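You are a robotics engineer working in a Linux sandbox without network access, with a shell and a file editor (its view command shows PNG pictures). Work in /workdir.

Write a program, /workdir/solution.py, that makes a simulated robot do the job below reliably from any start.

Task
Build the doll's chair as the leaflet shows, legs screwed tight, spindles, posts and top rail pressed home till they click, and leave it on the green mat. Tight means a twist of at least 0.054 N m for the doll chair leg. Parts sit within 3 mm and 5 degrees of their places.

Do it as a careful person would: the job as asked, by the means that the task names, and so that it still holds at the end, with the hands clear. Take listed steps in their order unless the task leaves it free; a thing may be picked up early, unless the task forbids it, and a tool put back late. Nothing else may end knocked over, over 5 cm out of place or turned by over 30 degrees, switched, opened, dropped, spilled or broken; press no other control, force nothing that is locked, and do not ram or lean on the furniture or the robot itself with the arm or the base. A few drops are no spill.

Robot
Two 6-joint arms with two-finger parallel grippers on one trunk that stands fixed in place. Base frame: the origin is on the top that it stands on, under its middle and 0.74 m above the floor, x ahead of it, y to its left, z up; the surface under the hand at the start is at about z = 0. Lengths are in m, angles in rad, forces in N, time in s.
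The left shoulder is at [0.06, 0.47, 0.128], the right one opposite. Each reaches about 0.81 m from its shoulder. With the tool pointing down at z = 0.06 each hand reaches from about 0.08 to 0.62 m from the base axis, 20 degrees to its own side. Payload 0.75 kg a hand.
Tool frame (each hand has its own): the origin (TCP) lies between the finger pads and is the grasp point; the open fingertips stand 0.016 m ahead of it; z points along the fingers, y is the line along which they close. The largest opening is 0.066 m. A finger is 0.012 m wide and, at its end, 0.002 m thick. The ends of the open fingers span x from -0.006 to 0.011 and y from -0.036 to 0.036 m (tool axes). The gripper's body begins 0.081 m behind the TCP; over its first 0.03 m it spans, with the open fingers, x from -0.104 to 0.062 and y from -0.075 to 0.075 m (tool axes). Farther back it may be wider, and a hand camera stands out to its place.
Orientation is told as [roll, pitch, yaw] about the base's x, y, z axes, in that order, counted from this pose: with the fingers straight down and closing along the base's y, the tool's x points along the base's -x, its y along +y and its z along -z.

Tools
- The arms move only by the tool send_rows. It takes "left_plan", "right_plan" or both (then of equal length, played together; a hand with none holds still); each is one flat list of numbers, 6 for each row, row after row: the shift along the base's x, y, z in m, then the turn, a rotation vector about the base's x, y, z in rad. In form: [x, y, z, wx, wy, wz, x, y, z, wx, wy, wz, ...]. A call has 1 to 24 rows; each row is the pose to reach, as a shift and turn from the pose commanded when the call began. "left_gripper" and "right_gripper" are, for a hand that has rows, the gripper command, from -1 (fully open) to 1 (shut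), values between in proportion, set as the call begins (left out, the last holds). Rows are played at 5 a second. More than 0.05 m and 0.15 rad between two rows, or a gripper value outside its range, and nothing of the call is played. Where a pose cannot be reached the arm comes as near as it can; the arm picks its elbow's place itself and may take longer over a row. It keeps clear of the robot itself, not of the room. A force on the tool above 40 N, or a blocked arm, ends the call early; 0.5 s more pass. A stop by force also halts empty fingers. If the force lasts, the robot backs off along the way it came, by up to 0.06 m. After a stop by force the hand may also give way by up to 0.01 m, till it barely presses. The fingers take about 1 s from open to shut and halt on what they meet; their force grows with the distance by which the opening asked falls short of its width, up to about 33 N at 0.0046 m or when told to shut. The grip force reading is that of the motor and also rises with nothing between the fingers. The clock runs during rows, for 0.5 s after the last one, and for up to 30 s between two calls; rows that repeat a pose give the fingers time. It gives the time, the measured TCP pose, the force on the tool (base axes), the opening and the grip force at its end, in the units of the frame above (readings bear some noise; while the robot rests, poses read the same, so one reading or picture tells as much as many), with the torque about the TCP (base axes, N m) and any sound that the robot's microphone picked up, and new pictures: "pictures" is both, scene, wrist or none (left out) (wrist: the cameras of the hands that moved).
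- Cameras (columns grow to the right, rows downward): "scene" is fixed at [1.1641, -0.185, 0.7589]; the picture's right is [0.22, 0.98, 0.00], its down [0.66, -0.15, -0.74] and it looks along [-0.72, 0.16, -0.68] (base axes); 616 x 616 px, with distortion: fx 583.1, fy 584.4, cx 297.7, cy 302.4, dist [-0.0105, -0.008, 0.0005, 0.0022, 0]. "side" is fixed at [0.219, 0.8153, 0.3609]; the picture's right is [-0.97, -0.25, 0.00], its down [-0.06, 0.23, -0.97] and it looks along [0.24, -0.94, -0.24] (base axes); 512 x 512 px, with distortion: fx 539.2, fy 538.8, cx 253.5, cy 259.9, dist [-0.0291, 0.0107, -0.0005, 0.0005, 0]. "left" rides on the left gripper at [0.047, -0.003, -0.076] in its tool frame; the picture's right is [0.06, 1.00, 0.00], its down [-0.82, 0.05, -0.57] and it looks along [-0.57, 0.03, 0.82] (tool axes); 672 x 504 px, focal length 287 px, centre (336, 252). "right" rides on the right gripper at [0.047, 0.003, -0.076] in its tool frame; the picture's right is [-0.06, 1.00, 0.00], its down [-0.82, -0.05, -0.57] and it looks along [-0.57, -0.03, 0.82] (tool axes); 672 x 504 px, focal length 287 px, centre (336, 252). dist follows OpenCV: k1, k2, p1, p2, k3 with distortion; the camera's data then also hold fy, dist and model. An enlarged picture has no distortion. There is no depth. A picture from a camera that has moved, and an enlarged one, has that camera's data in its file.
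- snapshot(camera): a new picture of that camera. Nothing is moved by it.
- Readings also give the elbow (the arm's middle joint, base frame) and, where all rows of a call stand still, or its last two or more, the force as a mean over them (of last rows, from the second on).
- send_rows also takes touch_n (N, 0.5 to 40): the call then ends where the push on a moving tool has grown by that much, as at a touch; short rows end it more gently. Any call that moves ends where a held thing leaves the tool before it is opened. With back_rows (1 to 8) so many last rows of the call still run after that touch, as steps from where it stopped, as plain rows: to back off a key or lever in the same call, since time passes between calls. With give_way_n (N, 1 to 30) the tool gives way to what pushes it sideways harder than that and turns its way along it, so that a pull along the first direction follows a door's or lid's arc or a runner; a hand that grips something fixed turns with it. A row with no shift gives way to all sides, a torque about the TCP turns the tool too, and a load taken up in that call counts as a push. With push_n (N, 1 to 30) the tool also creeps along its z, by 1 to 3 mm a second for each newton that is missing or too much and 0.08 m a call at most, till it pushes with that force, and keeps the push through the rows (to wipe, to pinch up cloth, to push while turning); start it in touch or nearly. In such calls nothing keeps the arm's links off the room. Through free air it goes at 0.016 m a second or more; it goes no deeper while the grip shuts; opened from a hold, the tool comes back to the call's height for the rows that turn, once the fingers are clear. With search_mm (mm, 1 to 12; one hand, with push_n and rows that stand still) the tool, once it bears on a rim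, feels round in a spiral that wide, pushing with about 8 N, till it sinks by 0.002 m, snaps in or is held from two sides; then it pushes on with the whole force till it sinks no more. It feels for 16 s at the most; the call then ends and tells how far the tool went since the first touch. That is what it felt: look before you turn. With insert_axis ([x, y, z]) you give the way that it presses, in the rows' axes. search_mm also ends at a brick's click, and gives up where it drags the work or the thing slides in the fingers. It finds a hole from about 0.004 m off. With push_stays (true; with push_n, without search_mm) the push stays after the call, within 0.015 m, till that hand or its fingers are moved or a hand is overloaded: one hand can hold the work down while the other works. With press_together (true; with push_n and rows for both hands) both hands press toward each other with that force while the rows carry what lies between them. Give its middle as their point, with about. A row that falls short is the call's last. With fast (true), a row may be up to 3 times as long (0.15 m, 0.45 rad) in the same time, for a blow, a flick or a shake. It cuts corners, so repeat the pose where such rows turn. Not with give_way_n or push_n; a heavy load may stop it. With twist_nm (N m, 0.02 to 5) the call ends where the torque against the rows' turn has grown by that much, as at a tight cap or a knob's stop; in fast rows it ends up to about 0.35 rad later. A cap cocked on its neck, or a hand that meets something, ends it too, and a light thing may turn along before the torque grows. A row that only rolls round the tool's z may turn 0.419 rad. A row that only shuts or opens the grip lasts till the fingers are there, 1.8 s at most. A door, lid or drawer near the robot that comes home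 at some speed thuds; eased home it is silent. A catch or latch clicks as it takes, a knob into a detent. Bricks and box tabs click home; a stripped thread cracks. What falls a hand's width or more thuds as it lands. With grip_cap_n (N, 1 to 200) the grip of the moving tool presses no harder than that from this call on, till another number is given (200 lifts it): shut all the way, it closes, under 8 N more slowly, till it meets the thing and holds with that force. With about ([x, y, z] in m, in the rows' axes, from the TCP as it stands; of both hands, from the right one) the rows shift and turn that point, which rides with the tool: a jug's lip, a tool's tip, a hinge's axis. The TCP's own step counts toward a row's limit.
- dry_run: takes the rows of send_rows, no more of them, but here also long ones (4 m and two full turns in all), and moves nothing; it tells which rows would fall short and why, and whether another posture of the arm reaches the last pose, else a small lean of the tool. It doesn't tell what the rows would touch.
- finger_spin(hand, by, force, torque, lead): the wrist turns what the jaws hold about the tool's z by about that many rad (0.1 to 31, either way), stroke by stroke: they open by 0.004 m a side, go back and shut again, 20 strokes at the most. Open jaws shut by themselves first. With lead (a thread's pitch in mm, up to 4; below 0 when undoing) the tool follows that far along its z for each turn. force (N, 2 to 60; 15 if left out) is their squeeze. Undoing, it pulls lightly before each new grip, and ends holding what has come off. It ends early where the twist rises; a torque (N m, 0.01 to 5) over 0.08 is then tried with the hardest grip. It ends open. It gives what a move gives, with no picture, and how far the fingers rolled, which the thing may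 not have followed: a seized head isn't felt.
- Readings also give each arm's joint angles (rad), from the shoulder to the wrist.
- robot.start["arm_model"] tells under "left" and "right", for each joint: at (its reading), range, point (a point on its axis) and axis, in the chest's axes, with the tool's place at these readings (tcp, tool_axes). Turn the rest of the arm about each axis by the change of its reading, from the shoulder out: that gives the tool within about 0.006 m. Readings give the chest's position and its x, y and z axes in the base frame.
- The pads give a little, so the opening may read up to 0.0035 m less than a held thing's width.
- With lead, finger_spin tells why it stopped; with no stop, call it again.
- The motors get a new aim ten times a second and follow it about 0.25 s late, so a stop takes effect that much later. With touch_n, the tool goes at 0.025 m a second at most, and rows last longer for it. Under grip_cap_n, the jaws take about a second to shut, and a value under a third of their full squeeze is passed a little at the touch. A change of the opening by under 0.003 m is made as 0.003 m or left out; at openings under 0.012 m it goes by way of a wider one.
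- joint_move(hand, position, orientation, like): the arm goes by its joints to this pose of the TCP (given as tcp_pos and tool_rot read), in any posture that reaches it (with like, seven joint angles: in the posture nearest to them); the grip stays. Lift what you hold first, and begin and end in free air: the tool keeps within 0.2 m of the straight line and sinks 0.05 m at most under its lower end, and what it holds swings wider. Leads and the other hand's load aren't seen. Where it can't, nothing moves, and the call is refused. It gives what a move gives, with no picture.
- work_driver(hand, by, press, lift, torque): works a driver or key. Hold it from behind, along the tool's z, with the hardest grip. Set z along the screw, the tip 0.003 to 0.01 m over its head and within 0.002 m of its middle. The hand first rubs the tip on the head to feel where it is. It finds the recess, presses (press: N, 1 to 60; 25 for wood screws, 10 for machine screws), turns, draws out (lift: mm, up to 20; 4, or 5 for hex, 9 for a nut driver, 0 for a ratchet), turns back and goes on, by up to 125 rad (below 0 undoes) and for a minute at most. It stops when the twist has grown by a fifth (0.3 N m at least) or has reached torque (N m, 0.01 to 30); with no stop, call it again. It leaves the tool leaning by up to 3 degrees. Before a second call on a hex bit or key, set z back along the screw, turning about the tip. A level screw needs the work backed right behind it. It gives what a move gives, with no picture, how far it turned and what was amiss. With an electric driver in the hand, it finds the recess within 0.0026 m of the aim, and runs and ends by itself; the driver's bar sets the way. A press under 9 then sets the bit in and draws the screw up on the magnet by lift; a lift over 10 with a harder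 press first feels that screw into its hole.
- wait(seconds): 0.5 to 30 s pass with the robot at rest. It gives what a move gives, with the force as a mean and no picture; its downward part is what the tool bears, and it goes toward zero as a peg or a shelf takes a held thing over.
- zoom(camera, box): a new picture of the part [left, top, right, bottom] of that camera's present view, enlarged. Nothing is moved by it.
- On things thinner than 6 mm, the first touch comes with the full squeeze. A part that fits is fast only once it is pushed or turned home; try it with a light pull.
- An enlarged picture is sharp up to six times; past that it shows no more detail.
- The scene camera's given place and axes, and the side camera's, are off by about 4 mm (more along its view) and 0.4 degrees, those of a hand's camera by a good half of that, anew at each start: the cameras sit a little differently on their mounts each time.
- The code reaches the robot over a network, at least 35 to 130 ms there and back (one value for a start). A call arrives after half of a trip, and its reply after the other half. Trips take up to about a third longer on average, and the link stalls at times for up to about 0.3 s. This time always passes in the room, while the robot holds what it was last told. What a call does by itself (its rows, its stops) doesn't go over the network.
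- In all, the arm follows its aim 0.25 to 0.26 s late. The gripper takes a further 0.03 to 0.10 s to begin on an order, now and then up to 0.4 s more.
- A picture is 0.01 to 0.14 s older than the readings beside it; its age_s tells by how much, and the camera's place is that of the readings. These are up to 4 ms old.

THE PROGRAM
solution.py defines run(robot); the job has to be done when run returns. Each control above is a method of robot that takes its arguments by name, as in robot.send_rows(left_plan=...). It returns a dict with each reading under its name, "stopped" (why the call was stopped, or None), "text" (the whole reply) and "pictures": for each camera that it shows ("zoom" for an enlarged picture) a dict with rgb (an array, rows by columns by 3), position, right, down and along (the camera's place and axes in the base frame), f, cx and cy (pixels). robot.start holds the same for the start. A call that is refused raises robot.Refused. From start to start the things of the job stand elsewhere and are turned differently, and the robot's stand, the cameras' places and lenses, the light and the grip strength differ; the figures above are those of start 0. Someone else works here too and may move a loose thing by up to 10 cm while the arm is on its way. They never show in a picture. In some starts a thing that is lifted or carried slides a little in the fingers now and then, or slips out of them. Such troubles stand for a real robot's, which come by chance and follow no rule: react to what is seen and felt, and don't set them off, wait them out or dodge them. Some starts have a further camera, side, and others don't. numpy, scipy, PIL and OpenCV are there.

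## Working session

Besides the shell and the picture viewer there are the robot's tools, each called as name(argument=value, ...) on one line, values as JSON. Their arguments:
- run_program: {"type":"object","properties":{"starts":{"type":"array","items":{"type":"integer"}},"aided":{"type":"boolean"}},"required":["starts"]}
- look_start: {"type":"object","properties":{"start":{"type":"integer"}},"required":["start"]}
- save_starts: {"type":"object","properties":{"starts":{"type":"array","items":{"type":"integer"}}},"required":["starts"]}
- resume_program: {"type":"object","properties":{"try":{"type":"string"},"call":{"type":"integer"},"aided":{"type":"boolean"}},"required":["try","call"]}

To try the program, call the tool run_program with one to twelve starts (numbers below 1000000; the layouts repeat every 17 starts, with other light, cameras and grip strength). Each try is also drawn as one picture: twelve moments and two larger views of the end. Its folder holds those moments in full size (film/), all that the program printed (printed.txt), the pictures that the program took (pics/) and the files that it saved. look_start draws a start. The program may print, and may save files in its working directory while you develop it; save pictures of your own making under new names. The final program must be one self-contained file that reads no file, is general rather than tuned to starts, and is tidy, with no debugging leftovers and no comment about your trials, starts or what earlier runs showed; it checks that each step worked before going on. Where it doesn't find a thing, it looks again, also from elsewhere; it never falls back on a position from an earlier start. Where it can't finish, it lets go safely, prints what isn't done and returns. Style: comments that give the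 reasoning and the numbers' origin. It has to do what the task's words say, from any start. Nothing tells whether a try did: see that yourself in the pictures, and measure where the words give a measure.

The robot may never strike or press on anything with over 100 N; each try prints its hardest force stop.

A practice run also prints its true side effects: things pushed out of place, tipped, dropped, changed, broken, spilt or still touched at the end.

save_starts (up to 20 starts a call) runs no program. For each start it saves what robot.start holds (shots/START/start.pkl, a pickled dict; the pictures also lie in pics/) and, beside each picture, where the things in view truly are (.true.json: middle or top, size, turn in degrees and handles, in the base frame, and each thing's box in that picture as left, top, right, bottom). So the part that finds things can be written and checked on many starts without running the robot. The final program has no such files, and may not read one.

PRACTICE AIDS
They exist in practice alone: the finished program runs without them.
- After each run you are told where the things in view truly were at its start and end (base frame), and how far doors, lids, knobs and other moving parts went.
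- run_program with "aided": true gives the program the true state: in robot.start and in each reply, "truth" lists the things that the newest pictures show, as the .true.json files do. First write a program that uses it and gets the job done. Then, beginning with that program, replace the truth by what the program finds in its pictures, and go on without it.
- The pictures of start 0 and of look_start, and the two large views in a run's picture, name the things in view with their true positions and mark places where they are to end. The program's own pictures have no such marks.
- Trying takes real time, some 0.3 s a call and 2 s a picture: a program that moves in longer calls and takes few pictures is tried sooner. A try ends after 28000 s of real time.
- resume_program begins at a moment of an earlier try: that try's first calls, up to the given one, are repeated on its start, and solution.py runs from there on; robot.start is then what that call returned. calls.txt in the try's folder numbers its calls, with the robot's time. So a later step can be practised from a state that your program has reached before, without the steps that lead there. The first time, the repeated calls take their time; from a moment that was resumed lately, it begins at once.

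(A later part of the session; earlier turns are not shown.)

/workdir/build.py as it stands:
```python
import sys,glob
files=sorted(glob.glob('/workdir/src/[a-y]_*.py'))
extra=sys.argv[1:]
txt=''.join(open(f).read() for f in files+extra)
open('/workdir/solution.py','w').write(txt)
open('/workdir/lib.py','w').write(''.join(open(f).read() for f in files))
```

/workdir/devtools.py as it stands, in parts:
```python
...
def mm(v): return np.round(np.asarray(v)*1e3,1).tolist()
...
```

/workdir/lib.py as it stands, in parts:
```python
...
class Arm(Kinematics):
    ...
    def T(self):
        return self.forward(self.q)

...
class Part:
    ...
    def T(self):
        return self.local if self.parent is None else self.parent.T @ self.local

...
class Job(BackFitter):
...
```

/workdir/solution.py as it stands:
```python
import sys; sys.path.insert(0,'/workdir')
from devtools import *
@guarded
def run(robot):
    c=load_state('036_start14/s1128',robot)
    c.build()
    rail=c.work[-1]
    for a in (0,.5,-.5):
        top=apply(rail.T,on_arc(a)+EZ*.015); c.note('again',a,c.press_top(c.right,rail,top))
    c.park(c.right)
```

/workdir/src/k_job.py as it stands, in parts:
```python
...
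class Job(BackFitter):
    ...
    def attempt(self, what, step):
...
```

```bash
cd /workdir; cat src/k_job.py
```

```text
# ---------------------------------------------------------------- the legs

LEG_GRIPS = [(rod_grip(height, tilt, depth), merit - 0.1 * tilt) for tilt in np.arange(0.4, 1.35, 0.15)
             for height, depth, merit in ((0.114, 0.002, 1), (0.122, 0.007, 0.7))]  # the second reaches farther
LEG_GRIPS += shallow_grips(Leg, 0.1, (0.7, 0.85, 1.0, 1.15, 1.3, 1.45))
THUMB_SPOTS = np.array([(x, y, -11) for y, row in ((-55, (0, 28, -28)), (55, (0, 22, -22)), (0, (66, -66, 0)), (-15, (66, -66)))
                        for x in row]) / 1000  # on the seat's underside, clear of the legs


def leg_place(insert, depth):
    """Pose of a leg in the seat's frame with its stud that deep in an insert."""
    return pose(insert + EZ * depth, FLIPPED)


class LegFitter(Mover):
    """Screws the legs into the upturned seat and stands the stool up."""

    def vacant(self, place):
        """Whether an insert or hole of the seat has no part in it."""
        return all(norm(part.local[:3, 3] - place) > 0.015 for part in self.work[1:])

    def over_leg(self, arm, T):
        """Tool pose for a grip from straight above on a leg at T, the wrist rolled back."""
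        return pose(apply(T, EZ * LEG_GRIP), tool_axes(heading(T[:3, 3] - arm.shoulder), roll=-2.4))

    def fit_leg(self):
        arm, free = self.right, [insert for insert in INSERTS if self.vacant(insert)]
        if self.load(arm) is None:
            self.make_way_for_legs(free)
        insert = max(free, key=lambda insert: self.ease(self.seat.T, insert))
        mouth = leg_place(insert, 0)
        leg = self.fetch(arm, Leg, self.seat.T @ mouth, LEG_GRIPS, 25)
        self.offer(arm, leg, mouth)
        self.enter(arm, leg, mouth, 0.004)  # the stud drops that far before its thread bites
        leg.parent, leg.local, leg.home = self.seat, leg_place(insert, 0.004), leg_place(insert, leg.shank)
        self.release(arm, 0.016)

    def make_way_for_legs(self, free):
        """Bring the farthest leg, and one of the free inserts, within the right hand's reach."""
        arm = self.right
        far, leaflet = self.loose(Leg, arm)[-1], [self.leaflet.obstacle()]
        if not self.tray.drawn and far.parent is self.tray and all(
                self.best_spin(arm, far, far.T, grip, leaflet, 0.014)[0] * merit < 0.3 for grip, merit in LEG_GRIPS):
            self.draw_tray()

        def best(T):
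            return max(self.ease(T, insert) for insert in free)
        for _ in range(3):
            if len(free) < 4 and best(self.seat.T) < 0.6:
                self.turn_seat(best)

    def screw(self, leg):
        arm, helper = self.right, self.left
        G = self.over_leg(arm, leg.T)
        self.approach(arm, shifted(G, EZ * 0.05), 0.036)
        q = arm.inverse(G, arm.q)
        sweep = np.vstack([arm.balls(np.r_[q[:5], roll]) for roll in np.linspace(-2.9, 2.9, 14)])
        spots = [(spot, min(norm(spot - leg.T[:3, 3]) / 0.1, 1)) for spot in apply(self.seat.T, THUMB_SPOTS)]
        self.hold_down(helper, spots, sweep, 10)
        pictures = [self.look(owner, self.seat.corners(), 0.03) for owner in (self.scene, arm)]
        self.place_work(pictures)
        self.keep("screw", pictures, self.work)
        G = self.over_leg(arm, leg.T)
        arm.glide(G, 0.008)
        self.wind(arm, G[:3, 3])
        self.note("wound", mm(difference(arm.T, G)[:3]), self.true(leg))
        leg.local, leg.fast = leg.home, True
        arm.grip(0.034)
        self.let_up(helper)
        arm.glide(arm.T @ BACK, 0.01)

    def wind(self, arm, spot):
        """Turn a leg in, with the TCP at that spot, until it resists. Held with 18 N it slips at about
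        0.2 N m, which is well over what is asked and spares the thread. The seat shifts a little as the
        leg turns; shut fingers tell where it is along one line, so each grip is at right angles to the
        last."""
        def felt():
            return spot + arm.T[:3, 1] * ((arm.T[:3, 3] - spot) @ arm.T[:3, 1])

        resisted = False
        for _ in range(12):
            arm.settle(pose(spot, rot(between(arm.T[:3, 2], -EZ)) @ arm.T[:3, :3]), tolerance=0.001, tries=4)
            arm.relax()
            arm.grip(0, 18, 6)
            width, spot = arm.opening, felt()
            if abs(width - Leg.width) > 0.005:
                raise Trouble("the leg is not between the fingers")
            if resisted:
                twists = []
                for _ in range(4):
                    arm.roll(0.035)
                    twists.append(-arm.twist)
                self.note("prove", np.round(twists, 2), arm.opening)
                if np.mean(twists[1:]) > 0.12:  # the joint's own friction reads as 0.03 N m
                    return
            resisted, log = False, []
            while not resisted and arm.aim[5] < 2.3:
                arm.roll(0.39)
                resisted = -arm.twist > 0.11 or arm.opening < width - 0.0015
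                log.append(-arm.twist)
            spot = felt()
            self.note("wind", np.round(log, 2), width, arm.opening, mm(arm.T[:3, 3]), mm(spot))
            arm.grip(0.034, rows=3)
            arm.roll(-np.pi * next(half for half in (1.5, 0.5, -0.5) if arm.aim[5] - half * np.pi > -2.85))
        raise Trouble("the leg does not get tight")

    def draw_tray(self):
        """The leaflet stands under the right upper arm, which comes down on it when it stretches for the
        farthest leg. So the tray is taken by its rim and drawn 3 cm nearer, well within what may be."""
        arm, tray, options = self.right, self.tray, []
        pull = -0.034 * level(heading(tray.T[:3, 3] - arm.shoulder))
        rim = tray.half - tray.width / 2
        spots = [(x, rim[1], 0) for x in np.arange(0.03, 0.1, 0.01)] + [(rim[0], y, np.pi / 2) for y in np.arange(0.075, 0.12, 0.01)]
        for x, y, angle in spots:
            for half_turn in (0, np.pi):
                G = tray.T @ pose([x, y, tray.floor + 0.003 + FINGERTIP], tool_axes(angle + half_turn))
                lever = abs(np.cross(G[:3, 3] - tray.T[:3, 3], unit(pull))[2])  # would swing the tray
                rating = min(arm.rate([G @ BACK, G], self.things(arm, [tray]), 0.026),
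                             arm.rate([G, shifted(G, pull)], [self.leaflet.obstacle()], 0.026))
                options.append((rating * (1 - 6 * lever), G))
        rating, G = max(options, key=lambda option: option[0])
        self.note("tray", round(rating, 2), mm(apply(inv(tray.T), G[:3, 3])))
        if rating <= 0:
            raise Trouble("no grip on the tray")
        self.approach(arm, G @ BACK, 0.026)
        arm.glide(shifted(G, EZ * 0.012))
        arm.settle(shifted(G, EZ * 0.006), tolerance=0.002, tries=3)
        arm.glide(shifted(G, -EZ * 0.005), 0.002, free=False)  # till a fingertip rests on the tray's floor
        arm.take(tray, 20)
        self.note("rim", arm.opening, mm(difference(arm.T, G)[:3]))
        before, tray.drawn = arm.T[:3, 3], True
        arm.glide(shifted(G, pull), 0.003, free=False)
        tray.T = shifted(tray.T, (arm.T[:3, 3] - before) * [1, 1, 0])
        self.note("drawn", mm(arm.T[:3, 3] - before), self.true(tray))
        self.release(arm, 0.012)

    def ease(self, T, insert):
        """From 1 down to 0 as an insert of a seat at T turns away from the right shoulder. Farther round,
        a hand that points straight down cannot reach it, or the left hand finds no room beside it."""
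        off = heading(T[:3, :3] @ insert) - heading(self.right.shoulder - T[:3, 3]) - 0.1
        return float(np.clip(1 - (wrap(off) / 1.15) ** 2, 0.01, 1))

    def turn_seat(self, merit):
        """Turn the upturned seat to a pose of greater merit."""
        self.locate([self.mat])
        poses = [(upturned_seat(*self.mat.T[:2, 3], heading(self.seat.T[:3, 0]) + turn), turn) for turn in wrap(ROUND)]
        self.move_work([self.right], self.leg_grips(), [(T, merit(T) * (1 - 0.03 * abs(turn))) for T, turn in poses])

    def standing(self):
        """Poses in which the chair may stand, with their merit. The left hand reaches all the holes only
        if the back faces it and is as near as the mat allows."""
        towards = heading(self.left.shoulder - self.mat.T[:3, 3])
        place = np.r_[self.mat.T[:2, 3], MAT_TOP + STOOL_HEIGHT - SEAT_SIZE[2] / 2] + 0.025 * level(towards)
        return [(pose(place, rot(EZ * (towards - np.pi / 2 + off))), 1 - 2 * abs(off)) for off in (0, 0.13, -0.13)]

    def plan_rolls(self):
        """Poses in which the right hand can hold the upturned stool out, each with the left hand's move
        from there to a standing pose; the best last."""
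        seat, now, rolls = self.seat, self.seat.T, []
        nearer = -level(heading(self.mat.T[:3, 3] - self.right.shoulder))
        for yaw, shift, height in itertools.product(ROUND, (0.06, 0.02), (0.13, 0.1)):
            seat.T = T = shifted(upturned_seat(*self.mat.T[:2, 3], yaw), nearer * shift + EZ * height)
            least = 0.7 * max([roll.rating for _, roll in rolls], default=0)
            if self.plan_move([self.right], self.leg_grips(), [(T, 1)], 0.4):
                roll = self.plan_move([self.left], self.edge_grips(), self.standing(), least)
                rolls += [(T, roll)] if roll else []
        seat.T = now
        return sorted(rolls, key=lambda r: r[1].rating)

    def stand_up(self):
        """No one grip can turn the stool over, as the hand would end inside the table. So the right hand
        holds it up by a leg, and the left takes it by the seat's edge and rolls it over."""
        self.locate([self.mat])
        rolls = self.plan_rolls()
        for _ in range(3 if rolls else 0):
            wanted, top = rolls[-1]
            lifts = ((self.plan_move([self.right], self.leg_grips(), [(T, 1)], 0.3), roll)
                     for T, roll in rolls[::-1] if roll.rating > 0.7 * top.rating)
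            lift, roll = next((pair for pair in lifts if pair[0]), (None, None))
            self.note("flip", round(top.rating, 2), lift and (round(lift.rating, 2), round(roll.rating, 2)))
            if lift:
                break
            self.turn_seat(lambda T: 0.51 + 0.49 * T[:3, 0] @ wanted[:3, 0])
        else:
            raise Trouble("no way to turn the stool over")
        self.stand_by(lift)
        self.take_work(lift)
        self.carry_work(lift)
        self.take_work(roll)
        self.leave_work(lift)
        self.park(self.right)
        self.carry_work(roll)
        self.set_down(roll)


# ---------------------------------------------------------------- the back

def rail_grip(angle, tilt, roll):
    """Tool pose in the rail's frame, leaning along it. The part of the fingers that lies on the rail has
    its middle at that angle of the arc."""
    return pose(on_arc(angle) + level(-angle) * 0.012 * tilt ** 3 + EZ * 0.013, tool_axes(-angle, tilt, roll))


RAIL_GRIPS = [(rail_grip(angle, tilt, roll), 1 - abs(angle) - 0.3 * abs(tilt))
              for angle in (0, -0.2, 0.2) for tilt in np.arange(-0.75, 0.8, 0.15) for roll in (0, np.pi)]
UPRIGHT_GRIPS = [(rod_grip(0.104, tilt, 0.005), 0.9 + 0.07 * tilt) for tilt in (1.45, 1.3, 1.15, 1.0)]
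UPRIGHT_GRIPS += shallow_grips(Spindle, 0.1, (1.3, 1.45, 1.6))
TIP_GRIPS = [rod_grip(0.111, tilt, 0.011) for tilt in (0.8, 1.0, 1.2, 1.4)]
UPRIGHTS = [(Spindle, hole) for hole in HOLES[1:6]] + [(Post, hole) for hole in HOLES[[0, 6]]]  # in the leaflet's order
FRONT_SPOTS = np.array([(x, y, 0.011) for x in (-0.04, 0, 0.04) for y in (-0.04, -0.02)])
STARTED = 0.005                                          # an upright stands in its hole this far above home
RAIL_HOME = pose(HOLES[3] + EZ * (0.106 + Rail.height / 2))


class BackFitter(LegFitter):
    """Presses the spindles, the posts and the top rail home."""

    def steady(self, arm, busy):
        """Hold the seat's front down: the holes lie behind the rear legs, so a push on them tips the chair."""
        spots = [(apply(self.seat.T, spot), 1 - 4 * norm(spot[:2] - [0, -0.04])) for spot in FRONT_SPOTS]
        self.hold_down(arm, spots, busy, 8)

    def fit_upright(self, kind, hole):
        arm, mouth, started = self.left, pose(hole), pose(hole + EZ * (STARTED - kind.shank))
        rod = self.fetch(arm, kind, self.seat.T @ started, UPRIGHT_GRIPS, 200)
        self.offer(arm, rod, mouth)
        self.enter(arm, rod, mouth, 0.0)
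        self.steady(self.right, arm.balls())
        G, clicks = self.carried_to(arm, rod, self.seat.T @ started), self.clicks
        rod.parent, rod.local, rod.home = self.seat, started, shifted(started, -EZ * STARTED)
        self.push(arm, G, G[:3, 3], 12)
        self.release(arm, 0.005, inv(arm.T) @ shifted(arm.T, EZ * 0.045))
        clicked = self.clicks > clicks or self.press_top(arm, rod, rod.ends[1])
        self.let_up(self.right)
        self.judge(rod, clicked)

    def press_again(self, part):
        self.inspect_back([part])
        if isinstance(part, Rail):
            return self.press_rail(part)
        self.steady(self.right, self.left.balls())
        clicked = self.press_top(self.left, part, part.ends[1])
        self.let_up(self.right)
        self.judge(part, clicked)

    def judge(self, part, clicked):
        """A click between two calls goes unheard. Then a part that has borne the full push must be seen
        at its home height."""
        if clicked:
            part.local = part.home
        else:
            self.inspect_back([part])
            if part.local[2, 3] > part.home[2, 3] + 0.0012:
                raise Trouble(f"the {part.name} does not click home")
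        part.fast = True

    def inspect_back(self, parts):
        """Measure how high some parts of the back stand and how they lean."""
        self.park(self.right)
        self.watch(self.left, np.vstack([part.balls()[::4, :3] for part in parts]), self.work, self.right.balls())
        pictures = self.look_at_work()
        if not self.place_work(pictures):
            raise Trouble("the chair is not where it was")
        for part in parts:
            foot = apply(part.T, EZ * 0.005) if isinstance(part, Rod) else apply(self.seat.T, HOLES[3])
            T, quality = self.fit([part], part.T, freedoms(part.T, [EZ * 0.002], [EX * 0.025, EY * 0.025], foot), pictures)
            self.note("back", part.name, mm(difference(inv(self.seat.T) @ T, part.home)[2]), mm(0.12 * (inv(self.seat.T) @ T)[:2, 2]), quality.round(2))
            if quality.max() < 0.35:
                part.attach(None)
                part.lost, part.fast = True, False
                raise Trouble(f"the {part.name} is not in its place")
            part.T = T
            part.fast &= part.local[2, 3] < part.home[2, 3] + 0.003

    def straighten(self, rod):
        """Take an upright by its top with the very fingertips, and set it plumb."""
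        arm, obstacles = self.left, self.things(self.left, [rod])
        rating, G = max((self.best_spin(arm, rod, rod.T, grip, obstacles, 0.006) for grip in TIP_GRIPS), key=lambda r: r[0])
        self.note("straighten", round(rating, 2))
        if rating < -0.3:  # a brush of a neighbour only makes that lean
            raise Trouble(f"no room to straighten the {rod.name}")
        self.approach(arm, G @ BACK, rod.width + 0.006)
        arm.glide(G @ pose(-EZ * 0.015))
        arm.settle(G @ pose(-EZ * 0.012), tolerance=0.001, tries=4)
        arm.glide(G, 0.003)
        arm.take(rod, 15)
        across = arm.T[:3, 1] * (arm.T[:3, 1] @ (arm.T[:3, 3] - G[:3, 3]))  # shutting has centred it in the fingers
        G = turned(shifted(arm.T, -across), between(rod.T[:3, 2], EZ), apply(rod.T, EZ * 0.005))
        arm.glide(G, 0.002, free=False)
        arm.settle(G, tolerance=0.0005, tries=5)
        arm.relax()
        rod.local = rod.home
        self.release(arm, 0.006)

    def true_up(self):
        """Pressing leaves uprights leaning by up to 5 mm, and the rail's holes catch a tenon from 2 mm
        off. Tells whether all are still home."""
        rods = [part for part in self.work if isinstance(part, (Spindle, Post))]
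        for limit in (0.0014, 0.0016, 0.0018):
            self.inspect_back(rods)
            leaning = [rod for rod in rods if rod.length * norm(rod.local[:2, 2]) > limit]
            if not leaning or not all(rod.fast for rod in rods):
                break
            for rod in leaning:
                self.straighten(rod)
        return all(rod.fast for rod in rods)

    def fit_rail(self):
        arm, mouth = self.right, shifted(RAIL_HOME, EZ * 0.009)
        if not self.true_up():
            return
        self.park(self.left)
        rail = self.fetch(arm, Rail, self.seat.T @ RAIL_HOME, RAIL_GRIPS, 200)
        self.offer(arm, rail, mouth)
        self.enter(arm, rail, mouth, 0.005)  # it drops freely to within 3 mm of home
        rail.parent, rail.local, rail.home = self.seat, shifted(RAIL_HOME, EZ * 0.002), RAIL_HOME
        arm.relax()
        self.release(arm, 0.016)
        self.note(self.true(rail))
        self.press_rail(rail)

    def press_rail(self, rail):
        self.judge(rail, self.press_top(self.right, rail, apply(rail.T, EZ * Rail.height / 2)))


# ---------------------------------------------------------------- the whole job

STOOL_RESTS = Seat.rests + [pose(EZ * (STOOL_HEIGHT - SEAT_SIZE[2] / 2))]


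class Job(BackFitter):
    ready = done = False
    tangled = unsure = False  # after a trouble: the hands may touch something, things may have moved

    def prepare(self):
        for arm in self.arms:
            arm.swing(arm.q - [0, 0.04, 0, 0, 0, 0])
            self.travel(arm, np.r_[arm.q[0], PARKED[1:]])  # up first, as nothing is known yet of what stands about
            self.park(arm)
        self.find_kit()
        self.calibrate_arms()
        self.take_stock()
        self.ready, self.unsure = True, False

    def well_placed(self):
        """Whether the chair has all its feet on the mat and its back to the left arm."""
        feet = apply(inv(self.mat.T) @ self.seat.T, INSERTS)[:, :2]
        off = difference(self.seat.T, self.standing()[0][0])
        return np.all(np.abs(feet) < Mat.half - 0.004) and norm(off[:3]) < 0.03 and norm(off[3:]) < 0.4

    def shift_chair(self):
        self.locate([self.mat])
        self.move_work(self.arms, self.edge_grips(), self.standing())

    def finish(self):
        for arm in self.arms:
            self.park(arm)
        self.locate([self.mat])
        if not self.place_work(self.look_at_work()):
            raise Trouble("the chair does not look as it should")
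        self.done = self.well_placed()

    def free_hands(self):
        """Draw the hands off whatever they touch. They keep a load that they still hold."""
        for arm in sorted(self.arms, key=lambda arm: arm.squeeze < 5):
            load = self.load(arm)
            if load is not None and not arm.holds():
                load.attach(None)
                load.lost, arm.bias, load = True, arm.unloaded, None
            if load is None and arm.opening > 0.004:
                arm.grip(min(arm.opening + (0.005 if arm.opening < 0.013 else 0.02), 0.066))
            for way in (EZ,) if load or arm.opening < 0.004 else (-arm.T[:3, 2], EZ):
                T = shifted(arm.T, way * 0.04)
                if arm.straight(arm.T, T, arm.q):
                    arm.glide(T, 0.006, free=False)
                    break
            arm.swing(arm.q - arm.lag(arm.q, arm.way))  # after a stop, the commanded pose is not known
        self.tangled = False

    def look_round(self):
        for arm in self.arms:
            self.park(arm)
        self.locate(self.work, None if self.loose(Leg, self.right) else STOOL_RESTS)
        self.take_stock()
        self.unsure = False

    def put_work_down(self):
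        arm = self.seat.parent
        self.park(self.other(arm))
        self.place_aloft()
        goals = [(upturned_seat(*self.mat.T[:2, 3], yaw), 0.5) for yaw in ROUND] + ([] if self.loose(Leg, arm) else self.standing())
        move = self.plan_move([arm], [(inv(self.seat.local), Seat if arm.grasp > 0.019 else Leg, 1)], goals)
        if move is None:
            raise Trouble("no way to put the work down")
        self.carry_work(move)
        self.set_down(move)

    def next_step(self):
        """What is due now, in words and as a call, going by what is known of the work."""
        started = next((part for part in self.work[1:] if not part.fast), None)
        if self.tangled:
            return "freeing the hands", self.free_hands
        if not self.ready:
            return "finding the parts", self.prepare
        if self.seat.parent is not None:
            return "putting the work down", self.put_work_down
        if self.unsure:
            return "looking how things stand", self.look_round
        if isinstance(started, Leg):
            return "screwing a leg tight", lambda: self.screw(started)
        if self.loose(Leg, self.right):
            return "fitting a leg", self.fit_leg
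        if self.seat.T[2, 2] < -0.9:
            return "standing the stool up", self.stand_up
        if not self.well_placed():
            return "standing the chair on the mat", self.shift_chair
        if started is not None:
            return f"pressing the {started.name} home", lambda: self.press_again(started)
        for kind, hole in UPRIGHTS:
            if self.vacant(hole):
                return f"fitting a {kind.name}", lambda: self.fit_upright(kind, hole)
        if self.loose(Rail, self.right):
            return "fitting the top rail", self.fit_rail
        return "taking the last look", self.finish

    def attempt(self, what, step):
        self.note("==", what)
        try:
            step()
        except Exception as trouble:  # whatever it is, the hands must not be left as they are
            print(f"While {what}: {trouble}")
            self.mishap(trouble)
            self.tangled = self.unsure = True
            return False
        self.checkpoint(what)
        return True

    def let_go(self, arm):
        """The last resort: lower a hand's load to the table where it is, as far as the arm reaches, and open."""
        gap = min(part.corners()[:, 2].min() for part in self.parts if part.rides_with(arm))
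        lower = [shifted(arm.T, -EZ * drop) for drop in np.linspace(gap - 0.01, 0, 12)]
        arm.glide(next(T for T in lower if arm.straight(arm.T, T, arm.q)), 0.003, free=False)
        self.load(arm).attach(None)
        self.release(arm, 0.02)

    def give_up(self):
        self.attempt("freeing the hands", self.free_hands)
        for arm in self.arms:
            if self.load(arm) is not None:
                self.attempt("laying the load down", self.put_work_down if self.seat.parent is arm else lambda: self.put_aside(arm))
            if self.load(arm) is not None:
                self.attempt("letting go", lambda: self.let_go(arm))
            self.attempt("clearing the hands", lambda: self.park(arm))
        wanted = collections.Counter(leg=4, spindle=5, post=2, rail=1)
        wanted.subtract(part.name for part in self.work[1:] if part.fast)
        left = [f"{name}s to fit: {count}" for name, count in wanted.items() if count]
        print("Not done:", "; ".join(left + ["the finished chair was not seen standing on the mat"]))

    def build(self):
        failures = collections.Counter()
        for _ in range(150):  # 20 steps do the job when nothing goes wrong
            what, step = self.next_step()
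            stage = what, len(self.work)
            failures[stage] += not self.attempt(what, step)
            if self.done:
                return print("The chair is built and stands on the mat.")
            if failures[stage] > 5:
                break
        self.give_up()


def run(robot):
    Job(robot).build()
```

```bash
cd /workdir; cat devtools.py; cat ed.py
```

```text
import pickle, time, numpy as np
import lib
from lib import *
np.set_printoptions(legacy='1.25',suppress=True,linewidth=200)
class Rec:
    """robot wrapper that logs every call"""
    def __init__(s,robot,log=False):
        s.r=robot; s.start=robot.start; s.Refused=robot.Refused; s.log=log
        s.f=open('log.pkl','wb'); pickle.dump(('start',{},robot.start,0),s.f); s.n=0; s.truth=robot.start.get('truth'); s.t=robot.start['t']
    def __getattr__(s,name):
        def f(**k):
            t=time.time(); s.n+=1
            r=getattr(s.r,name)(**k)
            if r.get('truth'): s.truth=r['truth']
            s.t=r.get('t',s.t)
            x=[l for l in r['text'].split('\n') if l and not l.startswith(('left','right','chest','t:','stops so far','pic','zoom','truth'))]
            if name in('zoom','snapshot'): x=[l for l in x if 'heard' in l]
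            if x: print('   >>',s.n,name,x,file=LOG,flush=True)
            pickle.dump((name,k,{a:b for a,b in r.items() if a!='pictures' or s.log},time.time()-t),s.f); s.f.flush()
            return r
        return f
class _Log:
    f=None
    def write(s,t):
        s.f=s.f or open('notes.txt','w'); s.f.write(t)
    def flush(s): s.f.flush()
LOG=_Log()
def readlog(d):
    import glob
    f=open(glob.glob(f'/workdir/runs/{d}/log.pkl')[0],'rb'); L=[]
    while True:
        try: L.append(pickle.load(f))
        except EOFError: return L
def truth_pose(t):
    R=rot(EZ*np.radians(t['yaw']))
    if t.get('tilt',0)>90: R=R@rot(EX*np.pi)
    return pose(t.get('centre',t.get('top')),R)
def truth_parts(cell,truth,n=None):
    cell.truth0=truth
    cell.seat=Seat(truth_pose(named(truth,'seat')[0])); cell.mat.T=shifted(truth_pose(named(truth,'mat')[0]),-EZ*MAT_TOP)
    lf=named(truth,'leaflet'); c,yaw=(lf[0]['centre'],lf[0]['yaw']) if lf else LEAF[n]
    cell.leaflet.T=pose([c[0],c[1],0],rot(EZ*np.radians(yaw))); cell.parts=[cell.leaflet,cell.mat,cell.seat]
    for k,K in (('chair leg',Leg),('thin',Spindle),('post',Post)):
        cell.parts+=[K(pose(np.array(t['centre'])-EZ*K.length/2)) for t in named(truth,k)]
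    cell.parts+=[Rail(truth_pose(t)@pose([0,0.0115,0])) for t in named(truth,'rail')]
    legs=named(truth,'chair leg'); g=pose(np.mean([l['centre'] for l in legs],0)*[1,1,0],truth_pose(dict(legs[0],tilt=0))[:3,:3])
    cell.tray=LegTray(g@pose([0,.05,0]))
    po=named(truth,'post'); t2=UprightTray(pose(np.mean([l['centre'] for l in po],0)*[1,1,0],truth_pose(po[0])[:3,:3])@pose([0,-.02,0]))
    for p in cell.parts:
        if p.name in('leg','rail'): p.attach(cell.tray)
        if p.name in('spindle','post'): p.attach(t2)
    cell.parts+=[cell.tray,t2]
def guarded(f):
    def run(robot):
        import traceback
        try: f(Rec(robot))
        except Exception as e: print('FAIL',repr(e)[:200],[f'{t.name}:{t.lineno}' for t in traceback.extract_tb(e.__traceback__)[1:]])
    return run
def save_state(cell,name):
    r=cell.robot; cell.robot=None
    for o in (*cell.arms,cell.scene): o.lens.rgb=None
    pickle.dump(cell,open(name+'.pkl','wb')); cell.robot=r
def load_state(path,robot=None):
    cell=pickle.load(open('/workdir/runs/'+path+'.pkl','rb')); cell.robot=robot or Fake(0)
    if robot: cell.left.read(robot.start); cell.right.read(robot.start)
    for p in cell.work[1:]:
        if p.home is None and p.fast: p.home=p.local
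    return cell
def _checkpoint(s,what): save_state(s,f's{s.robot.n:04d}')
def _mishap(s,e):
    import traceback
    s.note('!! TROUBLE',e,[f'{t.name}:{t.lineno}' for t in traceback.extract_tb(e.__traceback__)[1:]]); save_state(s,f'x{s.robot.n:04d}')
    s.keep('trouble',[s.look(o) for o in (s.scene,*s.arms)],[p for p in s.parts if p.name not in('tray','mat','leaflet')])
Cell.checkpoint=_checkpoint; Cell.mishap=_mishap
def mm(v): return np.round(np.asarray(v)*1e3,1).tolist()
def named(T,n): return [t for t in T if n in t['name']]
def stash(p,name):
    p=copy.copy(p); p.rgb=p.rgb.astype(np.uint8); p.owner=None; p.__dict__.pop('shade',0); pickle.dump(p,open(name+'.pic','wb'))
def unstash(path):
    p=pickle.load(open('/workdir/runs/'+path+'.pic','rb')); p.rgb=p.rgb.astype(np.float32); p.blockers=getattr(p,'blockers',np.zeros((0,4))); return p
def overlay(p,shape,T,col=(255,0,255),im=None):
    im=p.rgb[...,::-1].astype(np.uint8).copy() if im is None else im
    pts,_,_=outline(p,[(apply(T,c),t) for c,t in shape])
    for u in p.project(pts): cv2.circle(im,(int(round(u[0]*16)),int(round(u[1]*16))),16,col,-1,cv2.LINE_AA,4)
    return im
def row(ims):
    h=max(i.shape[0] for i in ims); return np.hstack([np.pad(i,((0,h-i.shape[0]),(0,0),(0,0))) for i in ims])
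def _note(s,*a): print(f'[{s.robot.n} {s.robot.t:.0f}s]',*a,file=LOG,flush=True)
def _keep(s,tag,pictures,parts=(),T=None):
    ims=[]
    for p in pictures:
        im=p.rgb[...,::-1].astype(np.uint8).copy(); q=copy.copy(p); q.blockers=np.zeros((0,4))
        for k,part in enumerate(parts): overlay(q,part.shape,T if T is not None and k==0 else part.T,(255,0,255) if k==0 else (0,255,0),im)
        ims.append(im)
    cv2.imwrite(f'k{s.robot.n:04d}_{tag}.jpg',row(ims),[cv2.IMWRITE_JPEG_QUALITY,88])
def _true(s,part):
    """truth entry nearest to the part (needs an aided run)"""
    if not s.robot.truth: return None
    s.look(s.scene)
    key={'leg':'chair leg','spindle':'thin'}.get(part.name,part.name); c=part.corners() if part.shape else part.T[None,:3,3]; c=(c.min(0)+c.max(0))/2
    t=min(named(s.robot.truth,key),key=lambda t:norm(t['centre']-c),default=None)
    return t and (t['centre'],t['yaw'],t.get('tilt'),t['foot_top_z'])
Cell.note=_note; Cell.keep=_keep; Cell.true=_true; lib.mm=mm
LEAF={1:([0.175,-0.246],136),6:([0.194,-0.293],147)}
class Fake:
    def __init__(s,n):
        import glob,json
        s.start=pickle.load(open(f'/workdir/shots/{n}/start.pkl','rb')); s.n=s.t=0; T=[]
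        for f in sorted(glob.glob(f'/workdir/shots/{n}/pics/*.true.json')):
            for t in json.load(open(f))['things']:
                if not any(t['name']==u['name'] and t.get('centre')==u.get('centre') for u in T): T.append(t)
        s.truth=T
def fake_cell(n):
    r=Fake(n); c=Job(r); truth_parts(c,r.truth,n); c.left.q=c.right.q=PARKED; return c
SHOTS=(0,1,2,3,5,6,8,10,12,13,14,15,16)
def fake_stool(n,yaw=None):
    c=fake_cell(n)
    for leg,i in zip(c.loose(Leg,c.right),INSERTS): leg.parent,leg.local,leg.fast=c.seat,leg_place(i,leg.shank),True; leg.home=leg.local
    if yaw is not None: c.seat.T=upturned_seat(*c.mat.T[:2,3],yaw)
    return c
def fake_chair(n):
    c=fake_stool(n); c.seat.T=c.standing()[0][0]
    for K,h in UPRIGHTS:
        r=c.loose(K,c.left)[0]; r.parent,r.local,r.fast=c.seat,pose(h-EZ*.009),True; r.home=r.local
    return c
def run_pics(run):
    """call number -> picture file stem, for snapshots and zooms"""
    import glob
    L=readlog(run); files=sorted(glob.glob(f'/workdir/runs/{run}/pics/*.png'),key=lambda f:int(f.split('/')[-1].split('_')[0]))
    files=[f[:-4] for f in files if not f.split('/')[-1].startswith('000')]
    calls=[i for i,x in enumerate(L) if x[0] in('zoom','snapshot')]
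    return L,dict(zip(calls,files))
def run_pic(L,P,i,cell):
    import json
    d=json.load(open(P[i]+'.json')); d['rgb']=cv2.imread(P[i]+'.png')[...,::-1]
    for x in L[:i+1]:
        for a in cell.arms: a.read(x[2])
    return Picture(d,getattr(cell,L[i][1]['camera']))
def sub(path,a,b,n=1):
    path='/workdir/'+path; s=open(path).read(); assert a in s,(path,a); open(path,'w').write(s.replace(a,b,n))
def cut(path,a,b,new):
    """replace from the start of a up to (not including) b; b None = end of file"""
    path='/workdir/'+path; s=open(path).read(); i=s.index(a); j=len(s) if b is None else s.index(b,i+1)
    open(path,'w').write(s[:i]+new+s[j:])
```

```bash
cd /workdir; cat > e3.py <<'EOF'
import sys; sys.path.insert(0,'/workdir')
from devtools import *
@guarded
def run(robot):
    j=Job(robot)
    j.attempt('prepare',j.prepare)
    print([(p.name,mm(p.T[:3,3])) for p in j.parts if p.name in('seat','tray','rail','mat','leaflet')], robot.t)
EOF
python3 build.py && cp e3.py solution.py
```

```text
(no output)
```

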